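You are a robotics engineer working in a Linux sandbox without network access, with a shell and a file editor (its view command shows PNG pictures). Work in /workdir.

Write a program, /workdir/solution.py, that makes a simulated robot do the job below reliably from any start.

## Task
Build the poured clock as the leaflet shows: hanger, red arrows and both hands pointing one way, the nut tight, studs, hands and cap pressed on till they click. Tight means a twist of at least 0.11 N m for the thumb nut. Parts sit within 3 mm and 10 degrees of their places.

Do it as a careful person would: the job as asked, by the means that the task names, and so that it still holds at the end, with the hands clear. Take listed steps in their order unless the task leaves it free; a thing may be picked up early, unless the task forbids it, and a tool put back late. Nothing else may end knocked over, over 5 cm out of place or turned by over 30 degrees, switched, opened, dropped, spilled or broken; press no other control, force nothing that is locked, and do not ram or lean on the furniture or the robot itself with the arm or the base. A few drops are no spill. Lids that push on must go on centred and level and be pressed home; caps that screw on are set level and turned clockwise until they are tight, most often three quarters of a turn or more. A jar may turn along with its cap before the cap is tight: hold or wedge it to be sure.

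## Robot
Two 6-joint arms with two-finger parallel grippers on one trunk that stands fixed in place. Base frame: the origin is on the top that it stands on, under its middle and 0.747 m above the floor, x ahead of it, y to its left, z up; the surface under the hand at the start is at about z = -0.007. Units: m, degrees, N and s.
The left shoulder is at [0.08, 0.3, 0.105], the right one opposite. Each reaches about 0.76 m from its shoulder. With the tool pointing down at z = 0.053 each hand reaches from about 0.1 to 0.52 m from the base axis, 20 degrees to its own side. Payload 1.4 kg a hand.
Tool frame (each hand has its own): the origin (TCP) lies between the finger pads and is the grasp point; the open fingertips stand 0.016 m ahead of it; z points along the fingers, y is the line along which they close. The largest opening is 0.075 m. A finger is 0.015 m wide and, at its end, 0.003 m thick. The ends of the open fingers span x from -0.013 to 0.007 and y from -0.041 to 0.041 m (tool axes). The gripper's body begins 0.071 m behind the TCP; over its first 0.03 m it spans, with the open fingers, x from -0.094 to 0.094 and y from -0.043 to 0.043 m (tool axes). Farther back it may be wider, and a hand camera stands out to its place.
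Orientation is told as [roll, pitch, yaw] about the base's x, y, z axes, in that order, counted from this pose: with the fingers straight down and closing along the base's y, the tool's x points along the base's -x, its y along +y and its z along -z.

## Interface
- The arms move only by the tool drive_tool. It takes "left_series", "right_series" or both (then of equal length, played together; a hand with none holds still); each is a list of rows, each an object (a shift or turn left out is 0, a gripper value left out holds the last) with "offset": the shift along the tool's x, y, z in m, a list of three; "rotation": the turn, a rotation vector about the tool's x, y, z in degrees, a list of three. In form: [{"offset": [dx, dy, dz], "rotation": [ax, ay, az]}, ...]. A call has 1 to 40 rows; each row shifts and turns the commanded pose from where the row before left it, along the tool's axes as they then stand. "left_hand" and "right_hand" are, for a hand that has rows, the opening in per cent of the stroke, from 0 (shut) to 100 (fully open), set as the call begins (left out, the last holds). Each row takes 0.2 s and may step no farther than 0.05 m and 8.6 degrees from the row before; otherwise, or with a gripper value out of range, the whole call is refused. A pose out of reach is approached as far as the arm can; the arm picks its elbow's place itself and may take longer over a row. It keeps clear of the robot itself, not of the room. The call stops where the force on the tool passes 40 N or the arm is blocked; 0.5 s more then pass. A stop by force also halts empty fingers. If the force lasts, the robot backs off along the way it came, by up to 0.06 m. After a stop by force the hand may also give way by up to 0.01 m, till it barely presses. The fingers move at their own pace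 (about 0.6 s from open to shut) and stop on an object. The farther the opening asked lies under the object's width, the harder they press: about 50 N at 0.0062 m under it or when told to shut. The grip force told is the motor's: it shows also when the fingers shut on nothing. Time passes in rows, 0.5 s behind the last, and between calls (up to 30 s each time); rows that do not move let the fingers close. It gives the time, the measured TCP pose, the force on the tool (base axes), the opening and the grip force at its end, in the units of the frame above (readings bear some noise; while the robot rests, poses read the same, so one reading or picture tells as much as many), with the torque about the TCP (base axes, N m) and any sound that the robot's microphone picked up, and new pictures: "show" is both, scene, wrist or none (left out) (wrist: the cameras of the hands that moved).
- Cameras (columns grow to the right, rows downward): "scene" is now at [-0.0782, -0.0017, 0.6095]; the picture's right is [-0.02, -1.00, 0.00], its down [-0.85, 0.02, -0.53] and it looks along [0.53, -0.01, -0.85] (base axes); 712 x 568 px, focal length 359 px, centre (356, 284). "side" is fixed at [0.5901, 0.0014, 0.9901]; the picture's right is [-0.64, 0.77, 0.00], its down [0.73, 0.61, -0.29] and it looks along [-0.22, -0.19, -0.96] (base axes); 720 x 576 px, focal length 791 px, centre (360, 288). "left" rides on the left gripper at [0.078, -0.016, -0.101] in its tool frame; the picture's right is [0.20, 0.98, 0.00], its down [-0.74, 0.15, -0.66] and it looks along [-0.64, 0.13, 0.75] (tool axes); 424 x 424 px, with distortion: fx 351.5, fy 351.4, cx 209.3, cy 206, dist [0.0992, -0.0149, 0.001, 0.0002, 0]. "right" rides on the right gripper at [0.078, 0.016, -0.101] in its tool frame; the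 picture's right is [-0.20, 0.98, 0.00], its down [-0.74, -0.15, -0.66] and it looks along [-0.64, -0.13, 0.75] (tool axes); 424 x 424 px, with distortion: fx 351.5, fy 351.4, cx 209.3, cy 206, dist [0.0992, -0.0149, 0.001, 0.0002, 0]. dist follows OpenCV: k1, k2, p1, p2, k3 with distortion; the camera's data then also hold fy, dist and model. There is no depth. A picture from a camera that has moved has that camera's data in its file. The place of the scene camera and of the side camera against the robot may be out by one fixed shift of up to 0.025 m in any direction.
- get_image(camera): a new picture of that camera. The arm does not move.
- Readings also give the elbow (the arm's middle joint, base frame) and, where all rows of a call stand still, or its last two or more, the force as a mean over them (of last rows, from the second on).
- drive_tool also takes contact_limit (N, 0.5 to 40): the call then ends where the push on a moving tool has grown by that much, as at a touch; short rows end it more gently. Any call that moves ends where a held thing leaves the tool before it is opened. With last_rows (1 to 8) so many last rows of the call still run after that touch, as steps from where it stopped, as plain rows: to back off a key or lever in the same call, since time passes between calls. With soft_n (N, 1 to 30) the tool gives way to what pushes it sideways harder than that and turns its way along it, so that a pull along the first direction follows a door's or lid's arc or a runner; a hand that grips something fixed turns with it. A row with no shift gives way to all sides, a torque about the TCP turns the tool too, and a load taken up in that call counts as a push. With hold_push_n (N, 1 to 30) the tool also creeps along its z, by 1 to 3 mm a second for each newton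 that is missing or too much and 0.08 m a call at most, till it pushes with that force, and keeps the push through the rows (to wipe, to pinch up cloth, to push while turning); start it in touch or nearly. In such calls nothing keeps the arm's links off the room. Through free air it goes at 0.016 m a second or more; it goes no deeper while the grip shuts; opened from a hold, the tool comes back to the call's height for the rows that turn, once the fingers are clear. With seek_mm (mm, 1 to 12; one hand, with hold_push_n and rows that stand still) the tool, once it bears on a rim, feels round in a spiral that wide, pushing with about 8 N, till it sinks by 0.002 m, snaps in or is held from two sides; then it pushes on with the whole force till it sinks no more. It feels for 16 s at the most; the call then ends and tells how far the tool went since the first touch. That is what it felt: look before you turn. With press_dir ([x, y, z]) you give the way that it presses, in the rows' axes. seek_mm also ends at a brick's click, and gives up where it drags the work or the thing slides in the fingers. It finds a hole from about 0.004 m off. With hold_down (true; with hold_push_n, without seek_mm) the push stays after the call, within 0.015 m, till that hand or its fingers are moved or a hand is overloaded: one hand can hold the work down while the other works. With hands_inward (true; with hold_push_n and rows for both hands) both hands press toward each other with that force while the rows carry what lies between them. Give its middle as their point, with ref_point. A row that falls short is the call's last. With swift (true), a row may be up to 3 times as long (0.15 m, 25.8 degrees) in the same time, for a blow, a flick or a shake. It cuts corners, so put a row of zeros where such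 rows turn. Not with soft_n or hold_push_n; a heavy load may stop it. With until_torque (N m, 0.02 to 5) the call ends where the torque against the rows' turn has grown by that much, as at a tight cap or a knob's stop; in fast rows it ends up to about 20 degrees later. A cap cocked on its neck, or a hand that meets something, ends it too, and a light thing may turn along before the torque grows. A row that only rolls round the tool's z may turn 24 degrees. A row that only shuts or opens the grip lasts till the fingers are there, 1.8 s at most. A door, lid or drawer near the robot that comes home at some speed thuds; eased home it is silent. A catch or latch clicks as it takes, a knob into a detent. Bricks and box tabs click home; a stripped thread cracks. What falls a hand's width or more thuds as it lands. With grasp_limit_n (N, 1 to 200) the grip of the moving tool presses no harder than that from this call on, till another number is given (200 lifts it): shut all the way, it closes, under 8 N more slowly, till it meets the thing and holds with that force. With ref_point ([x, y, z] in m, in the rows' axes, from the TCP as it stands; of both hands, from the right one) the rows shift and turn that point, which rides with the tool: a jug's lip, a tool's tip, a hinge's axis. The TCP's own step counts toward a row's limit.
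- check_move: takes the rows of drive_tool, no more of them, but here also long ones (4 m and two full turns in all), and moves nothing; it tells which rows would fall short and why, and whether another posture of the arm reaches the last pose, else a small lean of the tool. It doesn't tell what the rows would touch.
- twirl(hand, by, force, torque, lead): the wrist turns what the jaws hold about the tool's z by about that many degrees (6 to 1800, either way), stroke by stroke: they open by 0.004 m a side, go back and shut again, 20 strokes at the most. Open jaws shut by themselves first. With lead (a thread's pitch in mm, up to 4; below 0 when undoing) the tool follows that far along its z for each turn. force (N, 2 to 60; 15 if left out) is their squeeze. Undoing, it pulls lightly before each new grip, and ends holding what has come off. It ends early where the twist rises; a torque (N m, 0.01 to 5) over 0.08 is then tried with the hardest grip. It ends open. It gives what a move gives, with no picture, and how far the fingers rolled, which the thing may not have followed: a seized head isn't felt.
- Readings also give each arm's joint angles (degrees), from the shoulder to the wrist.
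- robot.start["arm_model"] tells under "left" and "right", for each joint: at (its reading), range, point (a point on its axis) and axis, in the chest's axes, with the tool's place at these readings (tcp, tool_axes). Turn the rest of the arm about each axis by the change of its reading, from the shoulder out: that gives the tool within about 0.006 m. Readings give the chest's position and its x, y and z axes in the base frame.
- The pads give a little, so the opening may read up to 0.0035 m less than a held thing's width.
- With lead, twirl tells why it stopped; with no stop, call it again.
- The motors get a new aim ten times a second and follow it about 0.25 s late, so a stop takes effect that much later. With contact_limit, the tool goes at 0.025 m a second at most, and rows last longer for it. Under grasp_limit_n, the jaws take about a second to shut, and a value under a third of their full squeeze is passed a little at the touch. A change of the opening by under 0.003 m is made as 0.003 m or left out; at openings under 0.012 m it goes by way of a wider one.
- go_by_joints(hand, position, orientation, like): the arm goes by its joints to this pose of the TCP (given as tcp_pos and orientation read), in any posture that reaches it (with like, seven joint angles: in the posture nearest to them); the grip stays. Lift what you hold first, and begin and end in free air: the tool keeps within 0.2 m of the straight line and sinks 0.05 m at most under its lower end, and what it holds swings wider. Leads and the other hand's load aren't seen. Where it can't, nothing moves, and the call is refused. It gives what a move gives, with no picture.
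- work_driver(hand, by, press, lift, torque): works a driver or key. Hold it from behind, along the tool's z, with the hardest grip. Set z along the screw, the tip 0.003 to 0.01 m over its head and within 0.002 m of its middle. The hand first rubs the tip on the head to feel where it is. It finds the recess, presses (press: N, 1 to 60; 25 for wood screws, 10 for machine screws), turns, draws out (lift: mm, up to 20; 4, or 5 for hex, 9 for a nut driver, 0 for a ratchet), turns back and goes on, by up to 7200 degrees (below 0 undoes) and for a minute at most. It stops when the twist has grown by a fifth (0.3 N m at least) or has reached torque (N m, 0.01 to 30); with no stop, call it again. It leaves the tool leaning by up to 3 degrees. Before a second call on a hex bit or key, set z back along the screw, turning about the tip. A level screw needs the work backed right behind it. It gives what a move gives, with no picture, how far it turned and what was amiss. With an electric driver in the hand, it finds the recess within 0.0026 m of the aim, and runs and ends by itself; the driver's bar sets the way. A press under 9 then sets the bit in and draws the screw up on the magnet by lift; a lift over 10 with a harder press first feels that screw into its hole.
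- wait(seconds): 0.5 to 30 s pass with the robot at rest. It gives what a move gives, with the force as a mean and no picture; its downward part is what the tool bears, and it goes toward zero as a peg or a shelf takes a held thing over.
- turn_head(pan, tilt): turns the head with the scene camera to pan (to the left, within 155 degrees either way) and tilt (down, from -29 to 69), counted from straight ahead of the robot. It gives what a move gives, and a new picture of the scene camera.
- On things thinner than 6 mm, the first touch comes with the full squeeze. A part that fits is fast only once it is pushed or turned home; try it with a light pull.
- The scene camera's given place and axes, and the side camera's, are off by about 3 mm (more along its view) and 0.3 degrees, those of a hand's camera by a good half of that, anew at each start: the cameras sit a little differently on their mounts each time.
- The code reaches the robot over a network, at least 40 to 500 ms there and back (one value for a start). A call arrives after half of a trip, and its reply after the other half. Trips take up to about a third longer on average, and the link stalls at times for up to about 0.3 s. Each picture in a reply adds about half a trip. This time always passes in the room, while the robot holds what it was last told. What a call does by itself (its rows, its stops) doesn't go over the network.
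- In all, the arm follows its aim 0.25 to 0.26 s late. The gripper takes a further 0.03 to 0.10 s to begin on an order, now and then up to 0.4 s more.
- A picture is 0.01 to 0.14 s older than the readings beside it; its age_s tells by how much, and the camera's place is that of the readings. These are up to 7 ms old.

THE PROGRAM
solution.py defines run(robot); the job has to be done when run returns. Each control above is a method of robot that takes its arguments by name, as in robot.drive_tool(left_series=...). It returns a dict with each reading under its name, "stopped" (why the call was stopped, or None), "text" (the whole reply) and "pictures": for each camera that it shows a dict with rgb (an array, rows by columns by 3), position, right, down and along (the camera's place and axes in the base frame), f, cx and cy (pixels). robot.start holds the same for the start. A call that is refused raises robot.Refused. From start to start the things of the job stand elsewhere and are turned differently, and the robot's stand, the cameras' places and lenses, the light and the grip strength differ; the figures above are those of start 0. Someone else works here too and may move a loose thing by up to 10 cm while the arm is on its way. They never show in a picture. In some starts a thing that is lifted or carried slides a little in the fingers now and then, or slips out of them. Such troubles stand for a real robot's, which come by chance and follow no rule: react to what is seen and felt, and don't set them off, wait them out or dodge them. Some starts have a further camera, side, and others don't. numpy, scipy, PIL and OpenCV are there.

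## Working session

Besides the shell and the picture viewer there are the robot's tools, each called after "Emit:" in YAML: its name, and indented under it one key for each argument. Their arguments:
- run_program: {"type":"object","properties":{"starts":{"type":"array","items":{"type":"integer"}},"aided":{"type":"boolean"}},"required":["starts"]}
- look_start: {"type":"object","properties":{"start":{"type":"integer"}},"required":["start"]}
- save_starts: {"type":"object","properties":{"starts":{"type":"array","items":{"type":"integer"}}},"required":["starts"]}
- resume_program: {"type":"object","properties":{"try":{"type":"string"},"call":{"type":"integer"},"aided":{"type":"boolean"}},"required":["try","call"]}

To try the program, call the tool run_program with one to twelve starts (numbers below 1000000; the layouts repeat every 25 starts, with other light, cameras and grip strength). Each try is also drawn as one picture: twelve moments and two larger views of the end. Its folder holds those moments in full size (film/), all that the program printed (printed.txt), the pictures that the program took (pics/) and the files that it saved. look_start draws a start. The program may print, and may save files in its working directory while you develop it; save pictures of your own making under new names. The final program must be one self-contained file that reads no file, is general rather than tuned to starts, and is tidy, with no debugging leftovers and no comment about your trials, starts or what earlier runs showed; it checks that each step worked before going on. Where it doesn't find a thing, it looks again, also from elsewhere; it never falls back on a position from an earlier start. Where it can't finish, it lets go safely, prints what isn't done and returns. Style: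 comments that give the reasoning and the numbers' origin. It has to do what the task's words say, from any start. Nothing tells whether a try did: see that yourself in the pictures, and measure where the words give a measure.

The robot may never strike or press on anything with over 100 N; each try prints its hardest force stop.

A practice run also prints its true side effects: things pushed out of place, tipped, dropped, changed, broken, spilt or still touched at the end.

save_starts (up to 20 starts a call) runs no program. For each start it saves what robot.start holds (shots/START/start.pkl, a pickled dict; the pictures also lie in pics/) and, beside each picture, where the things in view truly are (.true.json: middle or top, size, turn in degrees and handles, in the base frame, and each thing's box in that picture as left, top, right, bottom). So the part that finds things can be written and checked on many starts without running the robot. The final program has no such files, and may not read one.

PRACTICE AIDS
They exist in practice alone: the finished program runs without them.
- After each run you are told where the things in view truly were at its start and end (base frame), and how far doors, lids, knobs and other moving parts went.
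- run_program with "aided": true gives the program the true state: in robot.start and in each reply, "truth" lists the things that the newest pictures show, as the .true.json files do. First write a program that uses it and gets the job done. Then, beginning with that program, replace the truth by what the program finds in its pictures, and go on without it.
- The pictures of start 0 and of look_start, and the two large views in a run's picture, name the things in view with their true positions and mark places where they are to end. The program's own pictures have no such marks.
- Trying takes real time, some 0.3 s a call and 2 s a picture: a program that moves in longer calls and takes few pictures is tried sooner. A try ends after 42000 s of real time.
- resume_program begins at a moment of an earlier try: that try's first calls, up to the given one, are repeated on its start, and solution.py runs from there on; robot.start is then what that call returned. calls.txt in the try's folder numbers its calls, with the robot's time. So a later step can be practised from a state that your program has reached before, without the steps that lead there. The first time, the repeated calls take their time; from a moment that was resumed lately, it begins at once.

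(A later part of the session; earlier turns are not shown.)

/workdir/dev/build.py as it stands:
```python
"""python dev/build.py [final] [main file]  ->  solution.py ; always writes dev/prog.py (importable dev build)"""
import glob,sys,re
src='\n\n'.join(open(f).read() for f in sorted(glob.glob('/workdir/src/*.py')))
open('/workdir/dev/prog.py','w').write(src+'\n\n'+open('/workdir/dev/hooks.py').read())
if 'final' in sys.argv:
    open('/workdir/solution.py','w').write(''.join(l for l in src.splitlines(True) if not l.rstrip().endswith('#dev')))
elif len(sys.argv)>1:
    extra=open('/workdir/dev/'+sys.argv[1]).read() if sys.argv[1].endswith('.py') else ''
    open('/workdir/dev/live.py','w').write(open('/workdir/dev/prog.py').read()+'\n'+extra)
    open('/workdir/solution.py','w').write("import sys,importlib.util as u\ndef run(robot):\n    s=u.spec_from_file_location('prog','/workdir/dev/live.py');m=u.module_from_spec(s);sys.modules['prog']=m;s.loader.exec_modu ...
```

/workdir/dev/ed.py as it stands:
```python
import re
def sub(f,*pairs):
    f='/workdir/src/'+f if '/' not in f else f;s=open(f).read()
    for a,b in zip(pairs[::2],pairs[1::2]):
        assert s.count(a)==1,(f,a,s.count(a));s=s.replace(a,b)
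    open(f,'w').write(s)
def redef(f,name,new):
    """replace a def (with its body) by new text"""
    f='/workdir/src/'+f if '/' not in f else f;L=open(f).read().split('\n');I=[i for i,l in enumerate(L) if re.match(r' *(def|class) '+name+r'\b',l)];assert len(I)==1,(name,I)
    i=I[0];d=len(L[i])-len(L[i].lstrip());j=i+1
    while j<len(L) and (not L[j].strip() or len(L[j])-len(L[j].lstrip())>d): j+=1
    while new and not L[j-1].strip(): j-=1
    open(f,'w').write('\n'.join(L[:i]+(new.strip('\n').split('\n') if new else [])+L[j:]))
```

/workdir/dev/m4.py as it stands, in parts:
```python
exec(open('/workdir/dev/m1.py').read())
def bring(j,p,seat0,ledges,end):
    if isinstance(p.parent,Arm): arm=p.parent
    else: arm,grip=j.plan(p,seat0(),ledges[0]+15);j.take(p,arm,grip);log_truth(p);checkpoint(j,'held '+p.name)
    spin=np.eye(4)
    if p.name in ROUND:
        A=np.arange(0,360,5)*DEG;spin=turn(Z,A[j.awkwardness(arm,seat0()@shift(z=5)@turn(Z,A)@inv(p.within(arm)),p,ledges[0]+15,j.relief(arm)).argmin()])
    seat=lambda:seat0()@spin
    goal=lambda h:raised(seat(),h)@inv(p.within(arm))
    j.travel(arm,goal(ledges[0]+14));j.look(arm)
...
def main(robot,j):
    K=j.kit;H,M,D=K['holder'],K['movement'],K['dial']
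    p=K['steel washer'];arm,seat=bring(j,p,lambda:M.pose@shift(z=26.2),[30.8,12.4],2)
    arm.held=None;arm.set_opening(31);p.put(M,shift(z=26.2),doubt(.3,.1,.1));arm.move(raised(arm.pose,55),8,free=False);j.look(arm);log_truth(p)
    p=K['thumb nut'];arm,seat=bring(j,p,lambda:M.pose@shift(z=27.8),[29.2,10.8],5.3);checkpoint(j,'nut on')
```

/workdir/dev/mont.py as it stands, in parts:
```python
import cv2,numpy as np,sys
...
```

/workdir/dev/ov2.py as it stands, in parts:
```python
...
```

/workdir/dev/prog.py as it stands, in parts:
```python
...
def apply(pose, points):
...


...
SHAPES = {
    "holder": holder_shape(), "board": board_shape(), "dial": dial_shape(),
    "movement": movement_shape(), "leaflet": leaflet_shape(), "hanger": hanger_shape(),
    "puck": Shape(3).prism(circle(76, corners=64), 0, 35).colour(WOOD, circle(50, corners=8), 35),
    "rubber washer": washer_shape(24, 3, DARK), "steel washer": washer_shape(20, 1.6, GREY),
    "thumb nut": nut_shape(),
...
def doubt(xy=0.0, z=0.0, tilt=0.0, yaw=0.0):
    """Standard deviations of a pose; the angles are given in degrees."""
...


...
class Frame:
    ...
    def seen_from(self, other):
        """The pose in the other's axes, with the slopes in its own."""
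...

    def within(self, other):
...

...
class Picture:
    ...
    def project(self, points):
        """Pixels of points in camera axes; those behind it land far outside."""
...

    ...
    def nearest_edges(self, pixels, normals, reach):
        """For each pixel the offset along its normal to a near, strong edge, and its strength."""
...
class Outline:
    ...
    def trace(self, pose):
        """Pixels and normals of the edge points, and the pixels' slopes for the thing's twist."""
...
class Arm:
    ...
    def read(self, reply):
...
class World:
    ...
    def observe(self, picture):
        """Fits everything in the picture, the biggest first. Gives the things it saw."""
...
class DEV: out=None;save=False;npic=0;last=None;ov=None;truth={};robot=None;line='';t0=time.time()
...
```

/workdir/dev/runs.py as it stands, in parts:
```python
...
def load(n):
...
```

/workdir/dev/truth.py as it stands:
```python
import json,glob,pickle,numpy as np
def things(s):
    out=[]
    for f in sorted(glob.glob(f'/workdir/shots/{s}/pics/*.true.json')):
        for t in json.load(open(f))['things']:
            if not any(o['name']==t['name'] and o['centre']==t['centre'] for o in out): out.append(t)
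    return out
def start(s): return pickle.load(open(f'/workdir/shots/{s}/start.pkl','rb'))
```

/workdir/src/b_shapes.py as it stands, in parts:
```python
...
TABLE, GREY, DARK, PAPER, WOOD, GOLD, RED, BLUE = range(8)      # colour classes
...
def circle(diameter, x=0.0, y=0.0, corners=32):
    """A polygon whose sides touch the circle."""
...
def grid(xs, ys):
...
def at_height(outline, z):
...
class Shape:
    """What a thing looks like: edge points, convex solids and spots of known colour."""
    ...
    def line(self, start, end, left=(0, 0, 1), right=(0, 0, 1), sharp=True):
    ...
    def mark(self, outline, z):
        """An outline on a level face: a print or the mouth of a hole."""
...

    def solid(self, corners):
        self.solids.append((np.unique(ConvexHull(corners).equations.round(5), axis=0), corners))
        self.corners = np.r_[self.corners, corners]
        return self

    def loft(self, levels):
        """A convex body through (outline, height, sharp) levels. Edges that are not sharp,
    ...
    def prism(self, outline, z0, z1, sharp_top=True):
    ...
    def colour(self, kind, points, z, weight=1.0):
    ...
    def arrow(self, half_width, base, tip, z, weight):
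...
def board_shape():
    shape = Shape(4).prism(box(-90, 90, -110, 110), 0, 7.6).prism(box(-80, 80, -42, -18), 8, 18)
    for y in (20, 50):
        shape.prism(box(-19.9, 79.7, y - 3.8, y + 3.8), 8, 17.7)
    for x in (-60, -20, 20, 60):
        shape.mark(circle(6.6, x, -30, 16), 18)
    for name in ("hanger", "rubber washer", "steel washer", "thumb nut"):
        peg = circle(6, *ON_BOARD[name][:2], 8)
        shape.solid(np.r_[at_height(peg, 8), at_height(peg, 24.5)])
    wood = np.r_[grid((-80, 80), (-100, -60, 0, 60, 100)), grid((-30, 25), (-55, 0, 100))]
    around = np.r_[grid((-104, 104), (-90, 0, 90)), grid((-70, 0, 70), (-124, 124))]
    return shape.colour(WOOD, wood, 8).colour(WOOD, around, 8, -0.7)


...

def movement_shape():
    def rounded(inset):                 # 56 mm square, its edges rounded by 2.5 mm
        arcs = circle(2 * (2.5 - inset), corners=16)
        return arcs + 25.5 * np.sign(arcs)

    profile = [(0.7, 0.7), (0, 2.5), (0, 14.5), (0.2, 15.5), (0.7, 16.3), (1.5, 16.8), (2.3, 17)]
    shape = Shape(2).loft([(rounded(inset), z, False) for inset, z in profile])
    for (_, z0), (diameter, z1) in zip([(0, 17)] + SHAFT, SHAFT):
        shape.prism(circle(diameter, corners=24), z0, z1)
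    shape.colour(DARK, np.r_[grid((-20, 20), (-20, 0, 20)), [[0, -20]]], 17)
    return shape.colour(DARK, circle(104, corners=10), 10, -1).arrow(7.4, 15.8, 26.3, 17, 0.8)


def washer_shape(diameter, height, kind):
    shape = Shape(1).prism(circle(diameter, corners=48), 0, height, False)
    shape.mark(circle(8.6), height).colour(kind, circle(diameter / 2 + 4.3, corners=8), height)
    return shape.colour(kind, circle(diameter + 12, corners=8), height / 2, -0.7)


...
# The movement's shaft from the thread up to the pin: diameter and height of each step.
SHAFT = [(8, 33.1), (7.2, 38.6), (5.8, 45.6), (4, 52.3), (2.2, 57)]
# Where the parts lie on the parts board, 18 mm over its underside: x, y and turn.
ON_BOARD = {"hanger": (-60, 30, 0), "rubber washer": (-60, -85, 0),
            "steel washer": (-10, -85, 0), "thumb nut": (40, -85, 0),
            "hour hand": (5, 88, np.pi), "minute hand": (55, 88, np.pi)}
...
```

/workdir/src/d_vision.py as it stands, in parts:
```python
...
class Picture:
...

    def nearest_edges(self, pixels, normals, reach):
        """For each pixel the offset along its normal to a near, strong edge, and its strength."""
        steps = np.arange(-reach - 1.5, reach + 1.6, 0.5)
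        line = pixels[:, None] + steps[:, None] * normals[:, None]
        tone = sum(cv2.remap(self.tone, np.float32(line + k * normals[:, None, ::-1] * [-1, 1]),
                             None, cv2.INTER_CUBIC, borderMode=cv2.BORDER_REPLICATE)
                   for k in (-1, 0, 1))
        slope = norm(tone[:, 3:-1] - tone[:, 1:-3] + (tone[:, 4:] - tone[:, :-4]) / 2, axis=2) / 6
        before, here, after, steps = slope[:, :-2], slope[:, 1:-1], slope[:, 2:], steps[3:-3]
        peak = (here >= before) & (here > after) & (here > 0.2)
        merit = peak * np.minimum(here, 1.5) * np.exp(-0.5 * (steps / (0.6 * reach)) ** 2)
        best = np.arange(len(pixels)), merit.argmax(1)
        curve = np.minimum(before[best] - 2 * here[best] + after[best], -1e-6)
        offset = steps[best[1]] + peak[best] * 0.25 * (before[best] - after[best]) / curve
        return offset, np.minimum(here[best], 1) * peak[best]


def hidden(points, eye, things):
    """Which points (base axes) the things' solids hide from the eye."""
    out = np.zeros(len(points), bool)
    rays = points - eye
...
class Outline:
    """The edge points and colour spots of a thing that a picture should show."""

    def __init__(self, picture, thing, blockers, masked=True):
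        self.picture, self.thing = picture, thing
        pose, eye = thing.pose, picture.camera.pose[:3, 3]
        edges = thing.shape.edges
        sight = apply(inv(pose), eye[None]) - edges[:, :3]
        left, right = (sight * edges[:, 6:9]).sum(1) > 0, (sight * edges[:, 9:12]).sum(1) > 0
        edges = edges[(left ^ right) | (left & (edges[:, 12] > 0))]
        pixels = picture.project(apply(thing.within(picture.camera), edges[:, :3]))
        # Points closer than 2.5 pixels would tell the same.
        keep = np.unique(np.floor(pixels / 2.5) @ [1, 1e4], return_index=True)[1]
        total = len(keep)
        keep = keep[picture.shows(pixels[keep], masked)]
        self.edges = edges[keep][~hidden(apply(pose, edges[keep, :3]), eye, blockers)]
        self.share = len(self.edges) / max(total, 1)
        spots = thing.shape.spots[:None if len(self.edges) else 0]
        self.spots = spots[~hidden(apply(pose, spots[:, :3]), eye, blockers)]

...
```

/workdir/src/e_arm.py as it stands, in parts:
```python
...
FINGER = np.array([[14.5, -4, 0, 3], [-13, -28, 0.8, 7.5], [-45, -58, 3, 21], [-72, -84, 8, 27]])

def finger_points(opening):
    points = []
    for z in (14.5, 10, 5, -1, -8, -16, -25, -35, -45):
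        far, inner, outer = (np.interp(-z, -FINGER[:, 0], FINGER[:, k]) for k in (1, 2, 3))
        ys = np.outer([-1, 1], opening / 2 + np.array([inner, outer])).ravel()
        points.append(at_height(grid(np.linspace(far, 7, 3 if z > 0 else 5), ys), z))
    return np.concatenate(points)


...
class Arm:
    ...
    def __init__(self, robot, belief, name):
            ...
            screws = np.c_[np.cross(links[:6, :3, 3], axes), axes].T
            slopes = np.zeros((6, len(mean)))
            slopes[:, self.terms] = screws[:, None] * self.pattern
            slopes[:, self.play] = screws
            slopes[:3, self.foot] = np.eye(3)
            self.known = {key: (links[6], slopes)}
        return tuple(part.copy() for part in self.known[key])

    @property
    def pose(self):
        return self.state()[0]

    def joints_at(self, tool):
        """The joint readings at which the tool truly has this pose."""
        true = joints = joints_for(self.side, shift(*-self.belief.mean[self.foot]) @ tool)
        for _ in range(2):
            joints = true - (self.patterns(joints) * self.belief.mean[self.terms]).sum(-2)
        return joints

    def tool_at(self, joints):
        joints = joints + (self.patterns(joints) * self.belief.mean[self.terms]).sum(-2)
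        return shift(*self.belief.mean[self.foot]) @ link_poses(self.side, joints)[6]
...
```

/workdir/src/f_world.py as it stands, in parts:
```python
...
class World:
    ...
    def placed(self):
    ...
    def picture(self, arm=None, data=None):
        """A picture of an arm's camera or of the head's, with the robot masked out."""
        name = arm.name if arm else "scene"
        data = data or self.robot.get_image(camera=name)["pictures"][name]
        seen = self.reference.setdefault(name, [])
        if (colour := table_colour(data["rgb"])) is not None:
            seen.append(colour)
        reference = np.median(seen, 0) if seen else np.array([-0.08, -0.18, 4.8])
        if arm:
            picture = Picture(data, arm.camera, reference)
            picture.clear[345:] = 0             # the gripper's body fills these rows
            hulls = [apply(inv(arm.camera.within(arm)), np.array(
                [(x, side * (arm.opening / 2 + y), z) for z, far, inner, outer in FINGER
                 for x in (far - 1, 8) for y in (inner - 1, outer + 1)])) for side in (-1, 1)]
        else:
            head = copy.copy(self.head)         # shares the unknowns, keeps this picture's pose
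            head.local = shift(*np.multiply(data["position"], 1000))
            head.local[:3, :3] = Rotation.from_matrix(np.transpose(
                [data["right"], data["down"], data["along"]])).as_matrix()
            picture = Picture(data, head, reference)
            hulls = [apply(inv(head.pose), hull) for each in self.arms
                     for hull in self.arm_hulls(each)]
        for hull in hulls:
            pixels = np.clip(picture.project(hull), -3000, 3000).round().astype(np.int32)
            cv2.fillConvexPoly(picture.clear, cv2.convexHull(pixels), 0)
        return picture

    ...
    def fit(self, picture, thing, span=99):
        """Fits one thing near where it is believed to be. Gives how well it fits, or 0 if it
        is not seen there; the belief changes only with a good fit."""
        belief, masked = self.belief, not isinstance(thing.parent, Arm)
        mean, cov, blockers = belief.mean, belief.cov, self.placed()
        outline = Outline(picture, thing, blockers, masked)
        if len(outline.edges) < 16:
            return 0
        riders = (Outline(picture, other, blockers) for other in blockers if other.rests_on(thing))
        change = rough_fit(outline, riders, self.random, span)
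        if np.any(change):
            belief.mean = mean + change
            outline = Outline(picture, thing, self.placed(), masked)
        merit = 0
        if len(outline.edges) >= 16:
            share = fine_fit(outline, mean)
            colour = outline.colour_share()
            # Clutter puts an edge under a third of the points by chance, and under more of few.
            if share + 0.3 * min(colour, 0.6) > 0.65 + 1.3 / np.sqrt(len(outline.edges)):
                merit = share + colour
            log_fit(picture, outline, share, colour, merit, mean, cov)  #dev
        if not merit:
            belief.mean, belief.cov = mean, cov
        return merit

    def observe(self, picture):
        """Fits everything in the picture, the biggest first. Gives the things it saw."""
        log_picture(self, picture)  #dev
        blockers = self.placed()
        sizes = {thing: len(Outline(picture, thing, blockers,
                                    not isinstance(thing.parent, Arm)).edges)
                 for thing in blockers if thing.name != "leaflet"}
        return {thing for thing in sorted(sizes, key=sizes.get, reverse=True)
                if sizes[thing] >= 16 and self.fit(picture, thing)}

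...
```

View /workdir/v/a.png

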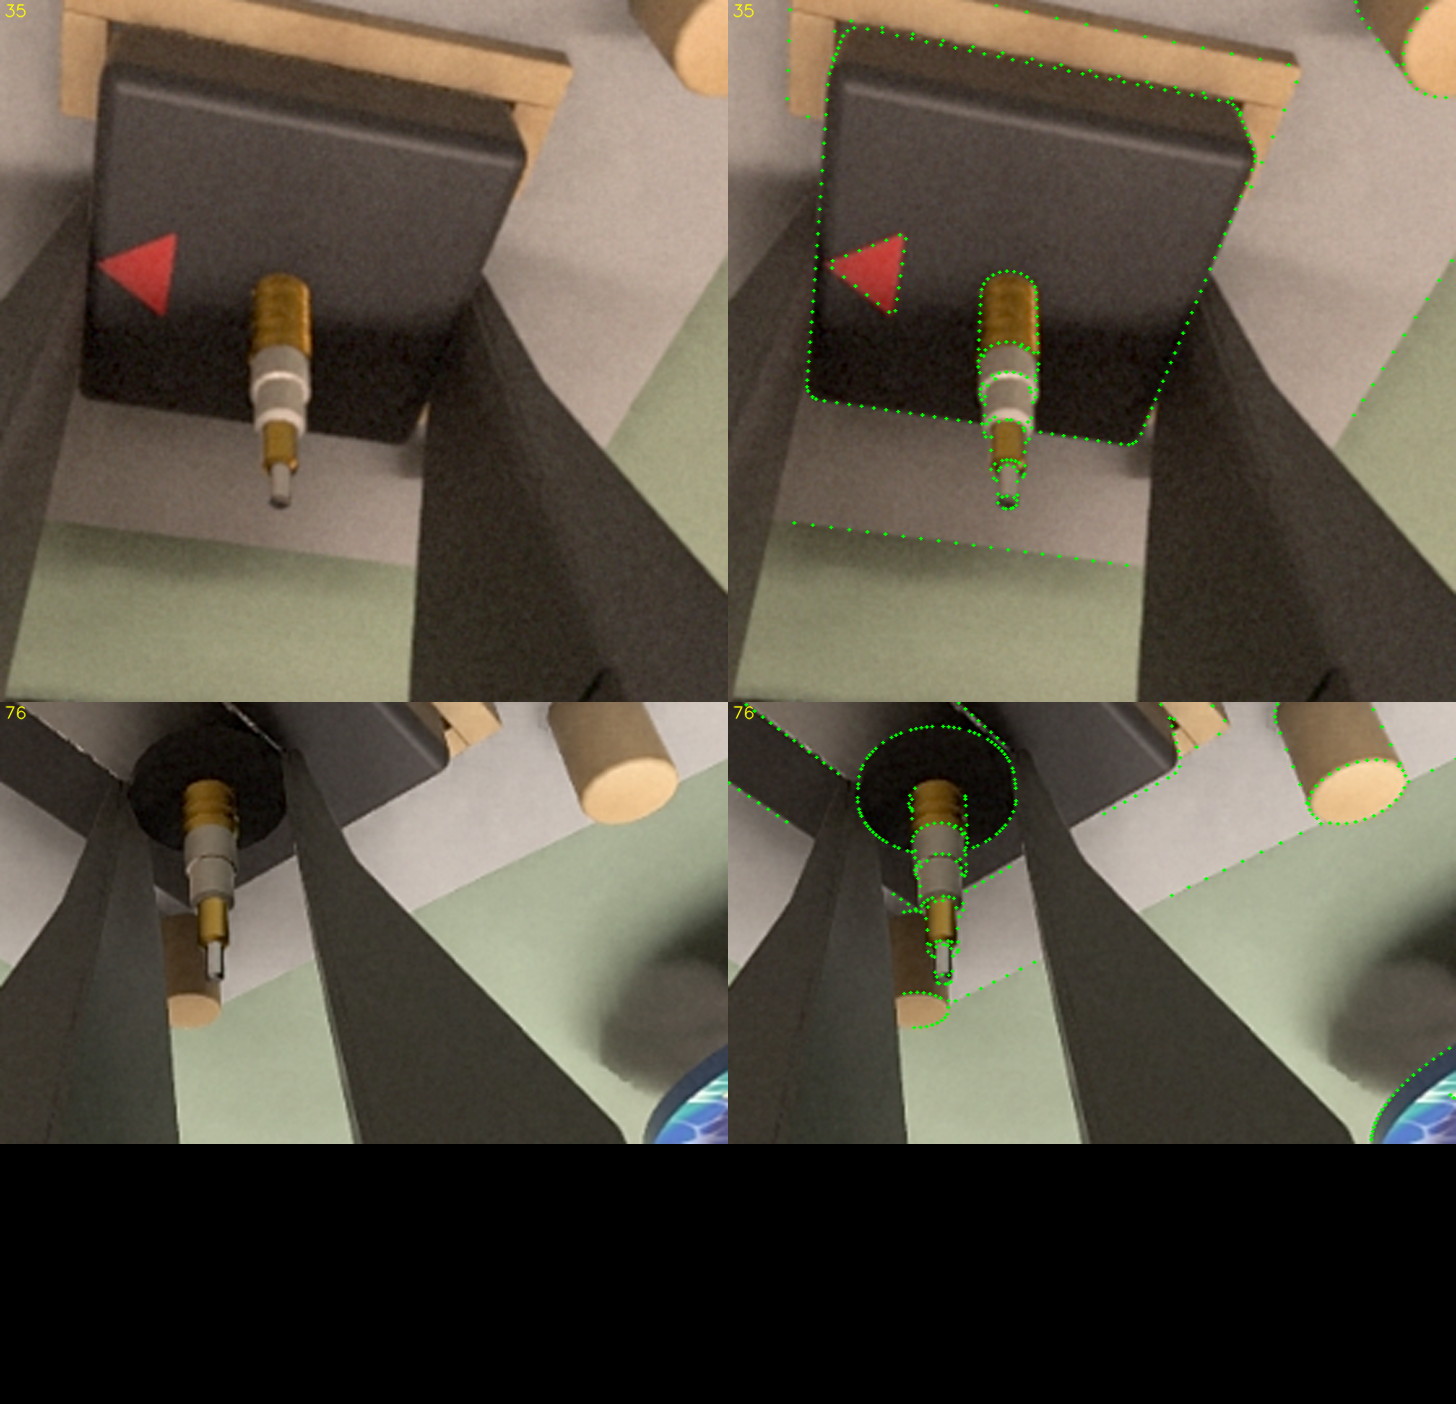

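```bash
cd /workdir/dev; export OMP_NUM_THREADS=1; PYTHONPATH=. python - <<'E'
from ed import *
redef('b_shapes.py','movement_shape','''
def movement_shape():
    def square(inset):                  # 56 mm wide; every edge has a chamfer of 1.2 mm
        corners = circle(2 * (1.3 - inset), corners=8)
        return corners + 26.7 * np.sign(corners)

    shape = Shape(2).loft([(square(inset), z, False)
                           for inset, z in ((1.2, 0), (0, 1.2), (0, 15.8), (1.2, 17))])
    for (_, z0), (diameter, z1) in zip([(0, 17)] + SHAFT, SHAFT):
        shape.prism(circle(diameter, corners=16), z0, z1, False)
    shape.colour(DARK, np.r_[grid((-20, 20), (-20, 0, 20)), [[0, -20]]], 17)
    return shape.colour(DARK, circle(104, corners=10), 10, -1).arrow(7.4, 15.8, 26.3, 17, 0.8)
''')
sub('b_shapes.py','''    def solid(self, corners):''','''    def bore(self, diameter, height, x=0.0, y=0.0):
        """A hole right through: one sees the near half of its top and the far half of its foot."""
        outline = circle(diameter, x, y, 24)
        for start, end in zip(outline, np.roll(outline, -1, 0)):
            inward = [*([x, y] - (start + end) / 2), 0]
            self.line([*start, height], [*end, height], (0, 0, 1), inward, False)
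            self.line([*start, 0], [*end, 0], (0, 0, -1), inward, False)
        return self

    def solid(self, corners):''',
'''    shape.mark(circle(8.6), height).colour(kind''','''    shape.bore(8.6, height).colour(kind''',
'''        peg = circle(6, *ON_BOARD[name][:2], 8)
        shape.solid(np.r_[at_height(peg, 8), at_height(peg, 24.5)])
''','''        for diameter, top in ((12, 17.7), (6, 24.5)):           # a pedestal and its peg
            outline = circle(diameter, *ON_BOARD[name][:2], 8)
            shape.solid(np.r_[at_height(outline, 8), at_height(outline, top)])
''')
sub('d_vision.py','''    def __init__(self, picture, thing, blockers, masked=True):
        self.picture, self.thing = picture, thing
        pose, eye = thing.pose, picture.camera.pose[:3, 3]
''','''    def __init__(self, picture, thing, blockers):
        self.picture, self.thing = picture, thing
        pose, eye = thing.pose, picture.camera.pose[:3, 3]
        # A held thing lies partly before the fingers, so their mask won't do for it.
        masked = thing.parent is not picture.camera.parent
        if not masked and thing.shape.solids:
            blockers = {**blockers, thing.parent: thing.parent.pose}
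        if len(thing.shape.solids) == 1:
            blockers = {other: place for other, place in blockers.items() if other is not thing}
''')
sub('f_world.py','''        belief, masked = self.belief, not isinstance(thing.parent, Arm)
''','''        belief = self.belief
''','Outline(picture, thing, blockers, masked)','Outline(picture, thing, blockers)','self.placed(), masked)','self.placed())',
'''len(Outline(picture, thing, blockers,
                                    not isinstance(thing.parent, Arm)).edges)''','len(Outline(picture, thing, blockers).edges)',
'''            hulls = [apply(inv(arm.camera.within(arm)), np.array(
                [(x, side * (arm.opening / 2 + y), z) for z, far, inner, outer in FINGER
                 for x in (far - 1, 8) for y in (inner - 1, outer + 1)])) for side in (-1, 1)]
''','''            hulls = apply(inv(arm.camera.within(arm)), finger_hulls(arm.opening, 1))
''')
sub('e_arm.py','''def finger_points(opening):''','''def finger_hulls(opening, margin=0):
    return np.array([[(x, side * (opening / 2 + y), z) for z, far, inner, outer in FINGER
                      for x in (far - margin, 7 + margin) for y in (inner - margin, outer + margin)]
                     for side in (-1, 1)])


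def finger_points(opening):''','''    def joints_at(self, tool):''','''    @property
    def shape(self):
        left, right = finger_hulls(self.opening, 0.4)
        return Shape(99).solid(left).solid(right)

    def joints_at(self, tool):''')
E
python build.py; grep -n ' p[0-9]*:' ../runs/018*/log.txt | tail -2; python ov2.py 5 4 010:35:175,155,240,265 014:76:175,150,245,250 018:100:175,130,245,240 2>&1 | tail
```

```text
20:   p98:  boar(292 0.98 0.9 m0.8) thum(104 0.90 0.9 m0.6) minu(73 0.95 0.9 m0.6) stee(66 0.92 0.1 m0.8) hold(25 0.84 0.7 m0.2) stud!(22 0.73 0.9 m0.6)
24:   p99:  boar(343 0.98 0.9 m0.4) thum(103 0.93 0.9 m0.2) minu(79 0.95 0.9 m0.3) hold(70 0.90 0.9 m0.6) stee!(72 0.76 0.1 m1.8) dial(50 0.90 0.8 m1.3) stud(21 0.90 0.4 m1.5)
010:35:175,155,240,265   move(204 0.72 0.8 m0.6) hold(160 0.94 0.7 m0.6)
Traceback (most recent call last):
  File "/workdir/dev/ov2.py", line 13, in <module>
    o=w.outline(p,t,B) if hasattr(w,'outline') else Outline(p,t,B,not isinstance(t.parent,Arm))
                                                    ~~~~~~~^^^^^^^^^^^^^^^^^^^^^^^^^^^^^^^^^^^^
TypeError: Outline.__init__() takes 4 positional arguments but 5 were given
```

```bash
cd /workdir/dev; export OMP_NUM_THREADS=1; sed -i "s/o=w.outline.*/o=Outline(p,t,B)/" ov2.py; python ov2.py 5 6 010:35:180,155,235,265 014:76:185,150,240,260 018:99:160,125,260,235:o 2>&1 | tail
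```

```text
010:35:180,155,235,265   move(204 0.72 0.8 m0.6) hold(160 0.94 0.7 m0.6)
014:76:185,150,240,260   hold(223 0.97 0.9 m0.4) move!(115 0.57 0.8 m1.3) hang(114 0.82 0.1 m0.7) dial(66 0.95 0.8 m0.7) rubb(55 0.84 0.2 m0.2)
018:99:160,125,260,235:o   boar(343 0.98 0.9 m0.4) thum(103 0.93 0.9 m0.2) minu(79 0.95 0.9 m0.3) hold(70 0.90 0.9 m0.6) dial(50 0.90 0.8 m1.3) stee(51 0.88 0.1 m1.7) stud(21 0.90 0.4 m1.5)
```

View /workdir/v/a.png

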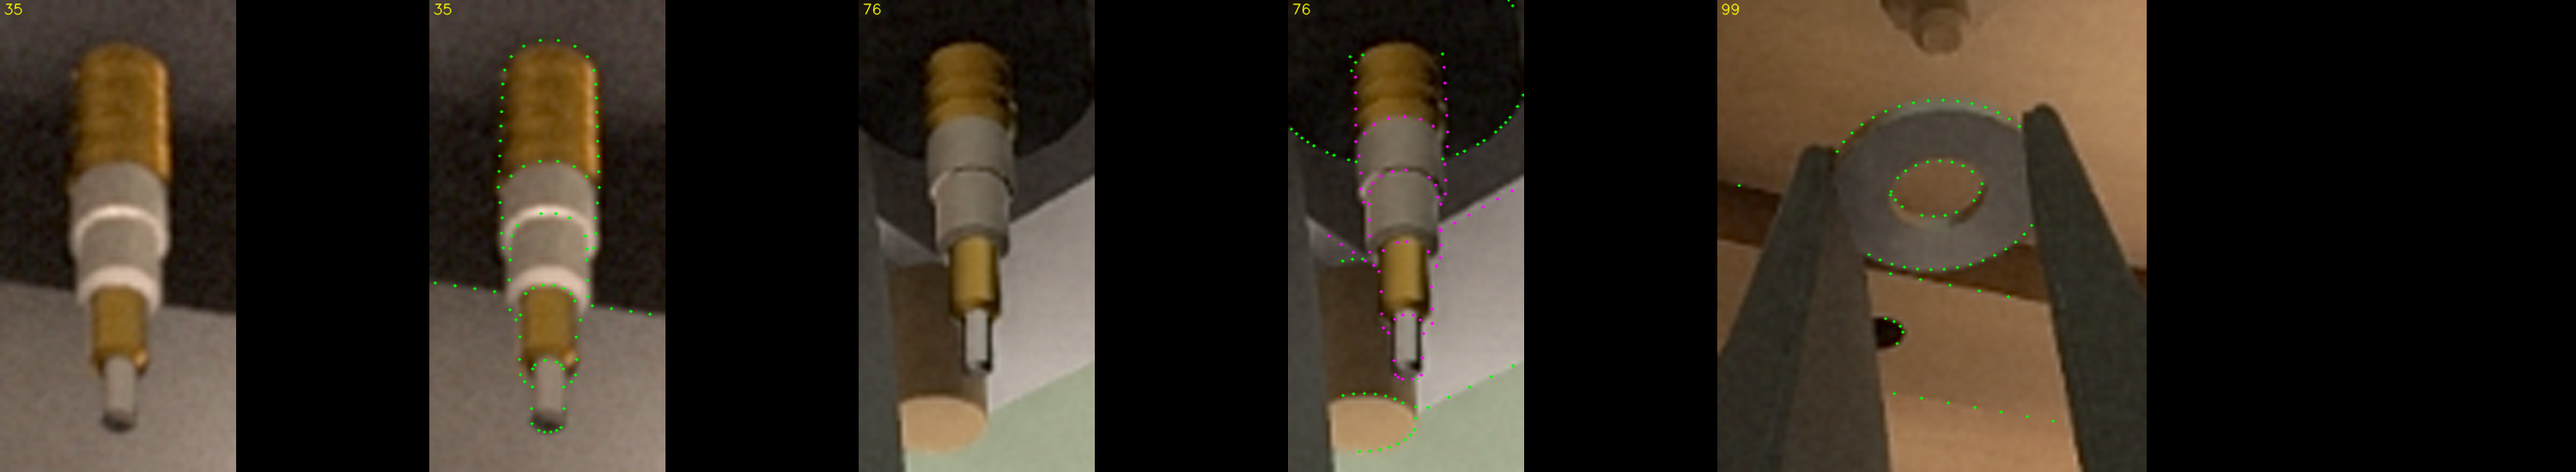

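```bash
cd /workdir/dev; export OMP_NUM_THREADS=1; cat > t_shaft.py <<'E'
import glob,pickle,sys,prog
from prog import *
if len(sys.argv)>1:
    SHAFT[:]=eval(sys.argv[1]);SHAPES['movement']=movement_shape()
R={};sh=[]
for r,I in(('010',range(24,42)),('014',range(45,79,2))):
    d=sorted(glob.glob(f'/workdir/runs/{r}*'))[-1]
    for i in I:
        try: w,arm,data=pickle.load(open(f'{d}/ov/{i:03d}.pkl','rb'))
        except Exception: continue
        for t in w.things: t.shape=SHAPES[t.name]
        p=w.picture(arm,data);w.observe(p);M=w.kit['movement'];o=Outline(p,M,w.placed());pose=M.within(p.camera)
        if len(o.edges)<20: continue
        sh+=[float(x.split()[1]) for x in DEV.line.split(')') if 'move' in x][:1];DEV.line=''
        px,n,fl=o.trace(pose);off,s=p.nearest_edges(px,n,2.5);P=o.edges[:,:3]
        out=P*[1,1,0];out/=norm(out,axis=1,keepdims=True)
        g=((p.project(apply(pose,P+out*.1))-px)*n).sum(1)*10;gz=((p.project(apply(pose,P+[0,0,.1]))-px)*n).sum(1)*10
        for k in range(len(P)):
            rr=norm(P[k,:2])
            if s[k]<.3: continue
            if rr<5 and abs(o.edges[k,5])>.9: R.setdefault(('dia',round(2*rr*np.cos(np.pi/16),1)),[]).append(2*off[k]/g[k])
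            elif rr<5 and abs(gz[k])>1.2: R.setdefault(('z',round(P[k,2],1),round(2*rr)),[]).append(off[k]/gz[k])
            elif rr>26.5 and abs(g[k])>1: R.setdefault(('body',round(P[k,2]/4)*4),[]).append(off[k]/g[k])
for k in sorted(R): print(k,len(R[k]),np.percentile(R[k],[25,50,75]))
print(np.mean(sh),np.array(sh))
E
python t_shaft.py; python t_shaft.py "[(7.7, 33.1), (7, 38.6), (5.6, 45.6), (3.6, 52.3), (2, 57)]"
```

```text
('body', 0) 564 [-0.2   0.01  0.2 ]
('body', 4) 88 [-0.48 -0.21  0.08]
('body', 8) 118 [-0.46 -0.29 -0.16]
('body', 12) 118 [-0.53 -0.35 -0.21]
('body', 16) 1836 [-0.65 -0.34 -0.17]
('dia', np.float64(2.2)) 64 [-0.32  0.02  0.24]
('dia', np.float64(4.0)) 140 [-0.32 -0.19 -0.03]
('dia', np.float64(5.8)) 156 [-0.14  0.35  0.55]
('dia', np.float64(7.2)) 105 [0.11 0.31 0.5 ]
('dia', np.float64(8.0)) 426 [-0.44 -0.05  0.11]
('z', np.float64(17.0), 8) 95 [0.49 0.69 0.78]
('z', np.float64(33.1), 7) 120 [0.03 0.12 0.24]
('z', np.float64(33.1), 8) 2 [-0.92 -0.63 -0.35]
('z', np.float64(38.6), 6) 107 [-0.08  0.26  0.4 ]
('z', np.float64(38.6), 7) 45 [0.46 0.85 1.  ]
('z', np.float64(45.6), 4) 157 [-0.19 -0.02  0.09]
('z', np.float64(45.6), 6) 57 [-1.08 -0.68 -0.36]
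('z', np.float64(52.3), 2) 102 [-0.35 -0.2   0.02]
('z', np.float64(52.3), 4) 87 [-0.78 -0.31 -0.  ]
('z', np.float64(57.0), 2) 115 [-0.12 -0.01  0.06]
0.6296875 [0.78 0.68 0.73 0.73 0.75 0.66 0.74 0.74 0.76 0.73 0.7  0.72 0.74 0.74 0.64 0.79 0.74 0.6  0.56 0.5  0.58 0.37 0.4  0.47 0.61 0.71 0.51 0.43 0.5  0.47 0.51 0.56]
('body', 0) 564 [-0.22  0.    0.2 ]
('body', 4) 89 [-0.48 -0.2   0.07]
('body', 8) 118 [-0.46 -0.29 -0.17]
('body', 12) 118 [-0.53 -0.36 -0.21]
('body', 16) 1839 [-0.64 -0.34 -0.15]
('dia', np.float64(2.0)) 67 [-0.38  0.05  0.32]
('dia', np.float64(3.6)) 145 [0.01 0.17 0.3 ]
('dia', np.float64(5.6)) 174 [0.1  0.62 0.79]
('dia', np.float64(7.0)) 101 [0.31 0.53 0.67]
('dia', np.float64(7.7)) 428 [-0.21  0.22  0.4 ]
('z', np.float64(17.0), 8) 95 [0.31 0.47 0.62]
('z', np.float64(33.1), 7) 118 [-0.08 -0.01  0.14]
('z', np.float64(33.1), 8) 2 [-0.51 -0.29 -0.06]
('z', np.float64(38.6), 6) 108 [-0.13  0.13  0.28]
('z', np.float64(38.6), 7) 44 [0.84 1.07 1.23]
('z', np.float64(45.6), 4) 148 [-0.44 -0.23 -0.11]
('z', np.float64(45.6), 6) 61 [-1.01 -0.52 -0.28]
('z', np.float64(52.3), 2) 85 [-0.41 -0.22 -0.15]
('z', np.float64(52.3), 4) 67 [-0.55 -0.19  0.25]
('z', np.float64(57.0), 2) 79 [-0.1   0.05  0.11]
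0.61625 [0.78 0.67 0.71 0.76 0.68 0.65 0.73 0.73 0.72 0.69 0.71 0.72 0.75 0.73 0.66 0.76 0.7  0.56 0.59 0.49 0.53 0.34 0.43 0.51 0.63 0.68 0.46 0.43 0.47 0.43 0.5  0.52]
```

```bash
cd /workdir/dev; export OMP_NUM_THREADS=1; cat > t_gam.py <<'E'
import glob,pickle,sys,prog,re
from prog import *
def ne(self, pixels, normals, reach):
        steps = np.arange(-reach - 1.5, reach + 1.6, 0.5)
        line = pixels[:, None] + steps[:, None] * normals[:, None]
        tone = sum(cv2.remap(self.tone, np.float32(line + k * normals[:, None, ::-1] * [-1, 1]),
                             None, cv2.INTER_CUBIC, borderMode=cv2.BORDER_REPLICATE)
                   for k in (-1, 0, 1))/3
        f=lambda tone:norm(tone[:, 3:-1] - tone[:, 1:-3] + (tone[:, 4:] - tone[:, :-4]) / 2, axis=2) / 2
        slope = f(np.abs(tone)**P);st=f(tone)[:,1:-1]
        before, here, after, steps = slope[:, :-2], slope[:, 1:-1], slope[:, 2:], steps[3:-3]
        peak = (here >= before) & (here > after) & (st > 0.2)
        merit = peak * np.minimum(st, 1.5) * np.exp(-0.5 * (steps / (0.6 * reach)) ** 2)
        best = np.arange(len(pixels)), merit.argmax(1)
        curve = np.minimum(before[best] - 2 * here[best] + after[best], -1e-6)
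        offset = steps[best[1]] + peak[best] * 0.25 * (before[best] - after[best]) / curve
        return offset, np.minimum(st[best], 1) * peak[best]
Picture.nearest_edges=ne
for P in(1,2,3,4.4):
  R={}
  for r,I in(('010',range(10,42,2)),('014',range(45,79,3)),('017',range(80,96,3)),('018',range(96,100))):
    d=sorted(glob.glob(f'/workdir/runs/{r}*'))[-1]
    for i in I:
        try: w,arm,data=pickle.load(open(f'{d}/ov/{i:03d}.pkl','rb'))
        except Exception: continue
        if not arm: continue
        for t in w.things: t.shape=SHAPES[t.name]
        p=w.picture(arm,data);w.observe(p)
        for n,c,s in re.findall(r'(\w+)!?\((\d+) ([\d.]+)',DEV.line):
            if int(c)>40: R.setdefault(n,[]).append(float(s))
        DEV.line=''
  print(P,' '.join(f'{k} {np.mean(v):.3f}({len(v)})' for k,v in sorted(R.items())))
E
python t_gam.py
```

```text
1 boar 0.906(15) dial 0.921(13) hang 0.786(14) hold 0.890(24) hour 0.907(4) minu 0.922(6) move 0.635(22) puck 0.810(2) rubb 0.926(10) stee 0.880(7) stud 0.947(3) thum 0.932(6)
2 boar 0.914(15) dial 0.928(13) hang 0.759(14) hold 0.895(24) hour 0.895(4) minu 0.905(6) move 0.664(22) puck 0.815(2) rubb 0.915(10) stee 0.886(7) stud 0.923(3) thum 0.930(6)
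3 boar 0.913(15) dial 0.922(13) hang 0.741(14) hold 0.876(24) hour 0.885(4) minu 0.877(6) move 0.685(22) puck 0.825(2) rubb 0.899(10) stee 0.879(7) stud 0.833(3) thum 0.917(6)
4.4 boar 0.907(15) dial 0.905(13) hang 0.720(14) hold 0.867(24) hour 0.865(4) minu 0.857(6) move 0.682(22) puck 0.840(2) rubb 0.879(10) stee 0.839(7) stud 0.753(3) thum 0.908(6)
```

```bash
cd /workdir/dev; export OMP_NUM_THREADS=1; cat > t_ba.py <<'E'
import glob,pickle,sys,prog,re
from prog import *
exec(open('t_gam.py').read().split('for P in')[0]);P=float(sys.argv[1])
def make(v):
    ch,cv,top=v[:3];S=list(zip(v[3:8],v[8:13]));a=v[13:16]
    def square(inset):
        c=circle(2*(cv+.05-min(inset,cv)),corners=8);return c+(28-max(cv,inset)-.05)*np.sign(c)
    s=Shape(2).loft([(square(i),z,False) for i,z in((ch,0),(0,ch),(0,top-ch),(ch,top))])
    for (_,z0),(d,z1) in zip([(0,top)]+S,S): s.prism(circle(d,corners=16),z0,z1,False)
    s.colour(DARK, np.r_[grid((-20, 20), (-20, 0, 20)), [[0, -20]]], 17)
    return s.arrow(*a,top,.8)
v=np.array([1.2,1.25,17,8,7.2,5.8,4,2.2,33.1,38.6,45.6,52.3,57,7.4,15.8,26.3]);D=[]
for r,I in(('010',range(20,42)),('014',range(45,79,2)),('017',range(80,96))):
    d=sorted(glob.glob(f'/workdir/runs/{r}*'))[-1];D+=[f for i in I if os.path.exists(f:=f'{d}/ov/{i:03d}.pkl')]
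for it in range(4):
    SHAPES['movement']=s0=make(v);dP=[]
    for k in range(len(v)):
        e=np.eye(len(v))[k]*1e-4;s=make(v+e);dP.append((s.edges[:,:3]-s0.edges[:,:3])/1e-4 if len(s.edges)==len(s0.edges) else 0*s0.edges[:,:3])
    dP=np.array(dP);A=np.eye(len(v))*4;b=np.zeros(len(v));sh=[];A[12,12]=1e5
    for f in D:
        w,arm,data=pickle.load(open(f,'rb'))
        for t in w.things: t.shape=SHAPES[t.name]
        p=w.picture(arm,data);w.observe(p);M=w.kit['movement'];o=Outline(p,M,w.placed());pose,sl=M.seen_from(p.camera)
        m=re.findall(r'move!?\((\d+) ([\d.]+)',DEV.line);DEV.line=''
        if len(o.edges)<40 or not m: continue
        sh.append(float(m[0][1]));idx=[norm(s0.edges-e,axis=1).argmin() for e in o.edges]
        px,n,fl=o.trace(pose);off,s=p.nearest_edges(px,n,2.5);J=np.einsum('nk,nkj->nj',n,fl);G=np.einsum('nj,knj->nk',J[:,:3],dP[:,idx]);W=s/(1+(off/1.)**2)/.16/3
        C=inv(J.T*W@J+inv(sl@w.belief.cov@sl.T*9+np.diag(doubt(.3,.3,.5,.5)**2)));Q=np.diag(W)-(W[:,None]*J)@C@(J.T*W);A+=G.T@Q@G;b+=G.T@Q@off
    print(np.mean(sh).round(3),v);v=v+np.linalg.solve(A,b)
print(np.array(sh))
E
python t_ba.py 1 & python t_ba.py 2 > /tmp/o2; wait; cat /tmp/o2; python -c "
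from truth import things
print([t for t in things(7) if 'movement' in t['name'] or 'cap' in t['name'] or 'hand' in t['name']])"
```

```text
0.654 [ 1.2   1.25 17.    8.    7.2   5.8   4.    2.2  33.1  38.6  45.6  52.3  57.    7.4  15.8  26.3 ]
0.742 [ 1.57  2.09 17.09  7.83  7.47  5.79  3.87  2.16 33.41 38.6  45.5  52.17 57.    7.58 15.99 26.63]
0.768 [ 1.85  2.63 17.27  7.8   7.5   5.87  3.81  2.21 33.58 38.91 45.56 52.24 57.    7.6  15.99 26.73]
0.778 [ 1.92  2.75 17.28  7.8   7.5   5.93  3.79  2.22 33.58 39.1  45.57 52.25 57.    7.6  15.99 26.74]
[0.94 0.91 0.91 0.9  0.92 0.9  0.89 0.89 0.82 0.79 0.82 0.82 0.81 0.81 0.83 0.88 0.79 0.9  0.86 0.77 0.69 0.84 0.67 0.66 0.51 0.84 0.89 0.7  0.73 0.87 0.66 0.65 0.69 0.62 0.56 0.64 0.61 0.69 0.56
 0.57 0.76 0.92 0.83 0.86 0.85]
0.686 [ 1.2   1.25 17.    8.    7.2   5.8   4.    2.2  33.1  38.6  45.6  52.3  57.    7.4  15.8  26.3 ]
0.782 [ 1.54  2.13 17.09  7.76  7.32  5.8   3.93  2.15 33.41 38.6  45.43 52.18 57.    7.42 16.07 26.51]
0.801 [ 1.76  2.59 17.2   7.7   7.33  5.86  3.88  2.16 33.54 38.84 45.43 52.21 57.    7.4  16.07 26.56]
0.802 [ 1.82  2.7  17.23  7.69  7.33  5.93  3.86  2.18 33.57 39.   45.43 52.23 57.    7.4  16.07 26.56]
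[0.96 0.92 0.93 0.91 0.92 0.91 0.89 0.89 0.84 0.84 0.87 0.79 0.8  0.8  0.82 0.81 0.77 0.88 0.87 0.79 0.72 0.83 0.81 0.83 0.61 0.87 0.9  0.65 0.72 0.84 0.65 0.63 0.7  0.63 0.69 0.71 0.7  0.74 0.75
 0.74 0.71 0.88 0.83 0.86 0.88]
[{'name': 'clock movement', 'centre': [0.144, 0.11, 0.024], 'size': [0.056, 0.056, 0.057], 'yaw': -157.0, 'tilt': 0, 'foot_top_z': [-0.004, 0.053]}, {'name': 'hour hand', 'centre': [0.399, -0.209, 0.017], 'size': [0.015, 0.048, 0.006], 'yaw': 93.0, 'tilt': 0, 'foot_top_z': [0.014, 0.02]}, {'name': 'minute hand', 'centre': [0.388, -0.259, 0.017], 'size': [0.015, 0.076, 0.006], 'yaw': 93.0, 'tilt': 0, 'foot_top_z': [0.014, 0.02]}, {'name': 'red cap', 'centre': [0.144, -0.146, 0.002], 'size': [0.012, 0.012, 0.012], 'yaw': -157.0, 'tilt': 0, 'foot_top_z': [-0.004, 0.008]}]
```

```bash
cd /workdir/dev; export OMP_NUM_THREADS=1; PYTHONPATH=. python - <<'E'
from ed import *
redef('b_shapes.py','movement_shape','''
def movement_shape():
    def square(inset):                  # 56 mm wide; chamfers stand in for its rounded edges
        corners = circle(2 * (2.75 - inset), corners=8)
        return corners + 25.25 * np.sign(corners)

    shape = Shape(2).loft([(square(inset), z, False)
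                           for inset, z in ((1.8, 0), (0, 1.8), (0, 15.3), (1.8, 17.1))])
    for (_, z0), (diameter, z1) in zip([(0, 17.2)] + SHAFT, SHAFT):
        shape.prism(circle(diameter, corners=16), z0, z1, False)
    shape.colour(DARK, np.r_[grid((-20, 20), (-20, 0, 20)), [[0, -20]]], 17.1)
    return shape.colour(DARK, circle(104, corners=10), 10, -1).arrow(7.4, 16, 26.5, 17.2, 0.8)
''')
sub('b_shapes.py','SHAFT = [(8, 33.1), (7.2, 38.6), (5.8, 45.6), (4, 52.3), (2.2, 57)]','SHAFT = [(7.7, 33.5), (7.3, 39), (5.9, 45.4), (3.9, 52.2), (2.2, 57)]')
redef('d_vision.py','nearest_edges','''
    def nearest_edges(self, pixels, normals, reach):
        """For each pixel the offset along its normal to a near, strong edge, and its strength."""
        steps = np.arange(-reach - 1.5, reach + 1.6, 0.5)
        line = pixels[:, None] + steps[:, None] * normals[:, None]
        tone = sum(cv2.remap(self.tone, np.float32(line + k * normals[:, None, ::-1] * [-1, 1]),
                             None, cv2.INTER_CUBIC, borderMode=cv2.BORDER_REPLICATE)
                   for k in (-1, 0, 1))
        # The square root would draw an edge to its dark side, so it is undone to locate one.
        contrast, slope = (norm(t[:, 3:-1] - t[:, 1:-3] + (t[:, 4:] - t[:, :-4]) / 2, axis=2) / 6
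                           for t in (tone, tone ** 2))
        before, here, after = slope[:, :-2], slope[:, 1:-1], slope[:, 2:]
        contrast, steps = contrast[:, 1:-1], steps[3:-3]
        peak = (here >= before) & (here > after) & (contrast > 0.2)
        merit = peak * np.minimum(contrast, 1.5) * np.exp(-0.5 * (steps / (0.6 * reach)) ** 2)
        best = np.arange(len(pixels)), merit.argmax(1)
        curve = np.minimum(before[best] - 2 * here[best] + after[best], -1e-6)
        offset = steps[best[1]] + peak[best] * 0.25 * (before[best] - after[best]) / curve
        return offset, np.minimum(contrast[best], 1) * peak[best]
''')
E
sed -i 's/\[29.2,10.8\],5.3)/[29.2,11.2],5.7)/; s/\[30.8,12.4\]/[30.8,12.8]/' m4.py; echo "017_start7 192" > resume.txt; python build.py m4.py
```

```text
(no output)
```

Emit:
resume_program:
  try: "017_start7"
  call: 192
  aided: true

```text
start 7: the program ran to its end; ended at 397 s after 61 calls; force stops 0; side effects: clock nut is still touched; picture: runs/019_start7/film.png
truly, at the start (base frame, m): clock holder middle [0.336, 0.043, 0.012], turned 177.0 degrees; clock movement middle [0.144, 0.11, 0.024], turned -157.0 degrees; steel hanger middle [0.378, -0.145, 0.014], turned -87.0 degrees; rubber washer middle [0.24, -0.152, 0.015], turned -177.0 degrees; poured dial middle [0.278, 0.254, 0.033], turned -174.0 degrees; steel washer middle [0.242, -0.202, 0.015], turned -177.0 degrees; thumb nut middle [0.245, -0.252, 0.018], turned -177.0 degrees; hour stud middle [0.177, -0.104, 0.003], turned -33.0 degrees; hour stud middle [0.191, -0.219, 0.003], turned 3.0 degrees; hour stud middle [0.474, -0.099, 0.003], turned -26.0 degrees; hour stud middle [0.248, -0.332, 0.003], turned -30.0 degrees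; hour hand middle [0.399, -0.209, 0.017], turned 93.0 degrees; minute hand middle [0.388, -0.259, 0.017], turned 93.0 degrees; red cap middle [0.144, -0.146, 0.002], turned -157.0 degrees; parts board middle [0.328, -0.208, 0.008], turned -87.0 degrees; leaflet middle [0.612, 0.135, 0.128], turned -92.0 degrees
truly, at the end (base frame, m): clock holder middle [0.336, 0.043, 0.012], turned 177.0 degrees; clock movement middle [0.337, 0.056, 0.036], turned 177.0 degrees; poured dial middle [0.337, 0.055, 0.031], turned 160.0 degrees; steel washer middle [0.337, 0.055, 0.034], turned -154.0 degrees; thumb nut middle [0.338, 0.055, 0.05], turned -167.0 degrees; hour stud middle [0.177, -0.104, 0.003], turned -33.0 degrees; hour stud middle [0.191, -0.219, 0.003], turned 3.0 degrees; hour stud middle [0.474, -0.099, 0.003], turned -26.0 degrees; hour stud middle [0.248, -0.332, 0.003], turned -30.0 degrees; hour hand middle [0.399, -0.209, 0.017], turned 93.0 degrees; minute hand middle [0.388, -0.259, 0.017], turned 93.0 degrees; red cap middle [0.144, -0.146, 0.002], turned -157.0 degrees; wooden puck middle [0.278, 0.254, 0.013], turned 146.0 degrees; parts board middle [0.327, -0.208, 0.008], turned -87.0 degrees; leaflet middle [0.612, 0.135, 0.128], turned -92.0 degrees
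```

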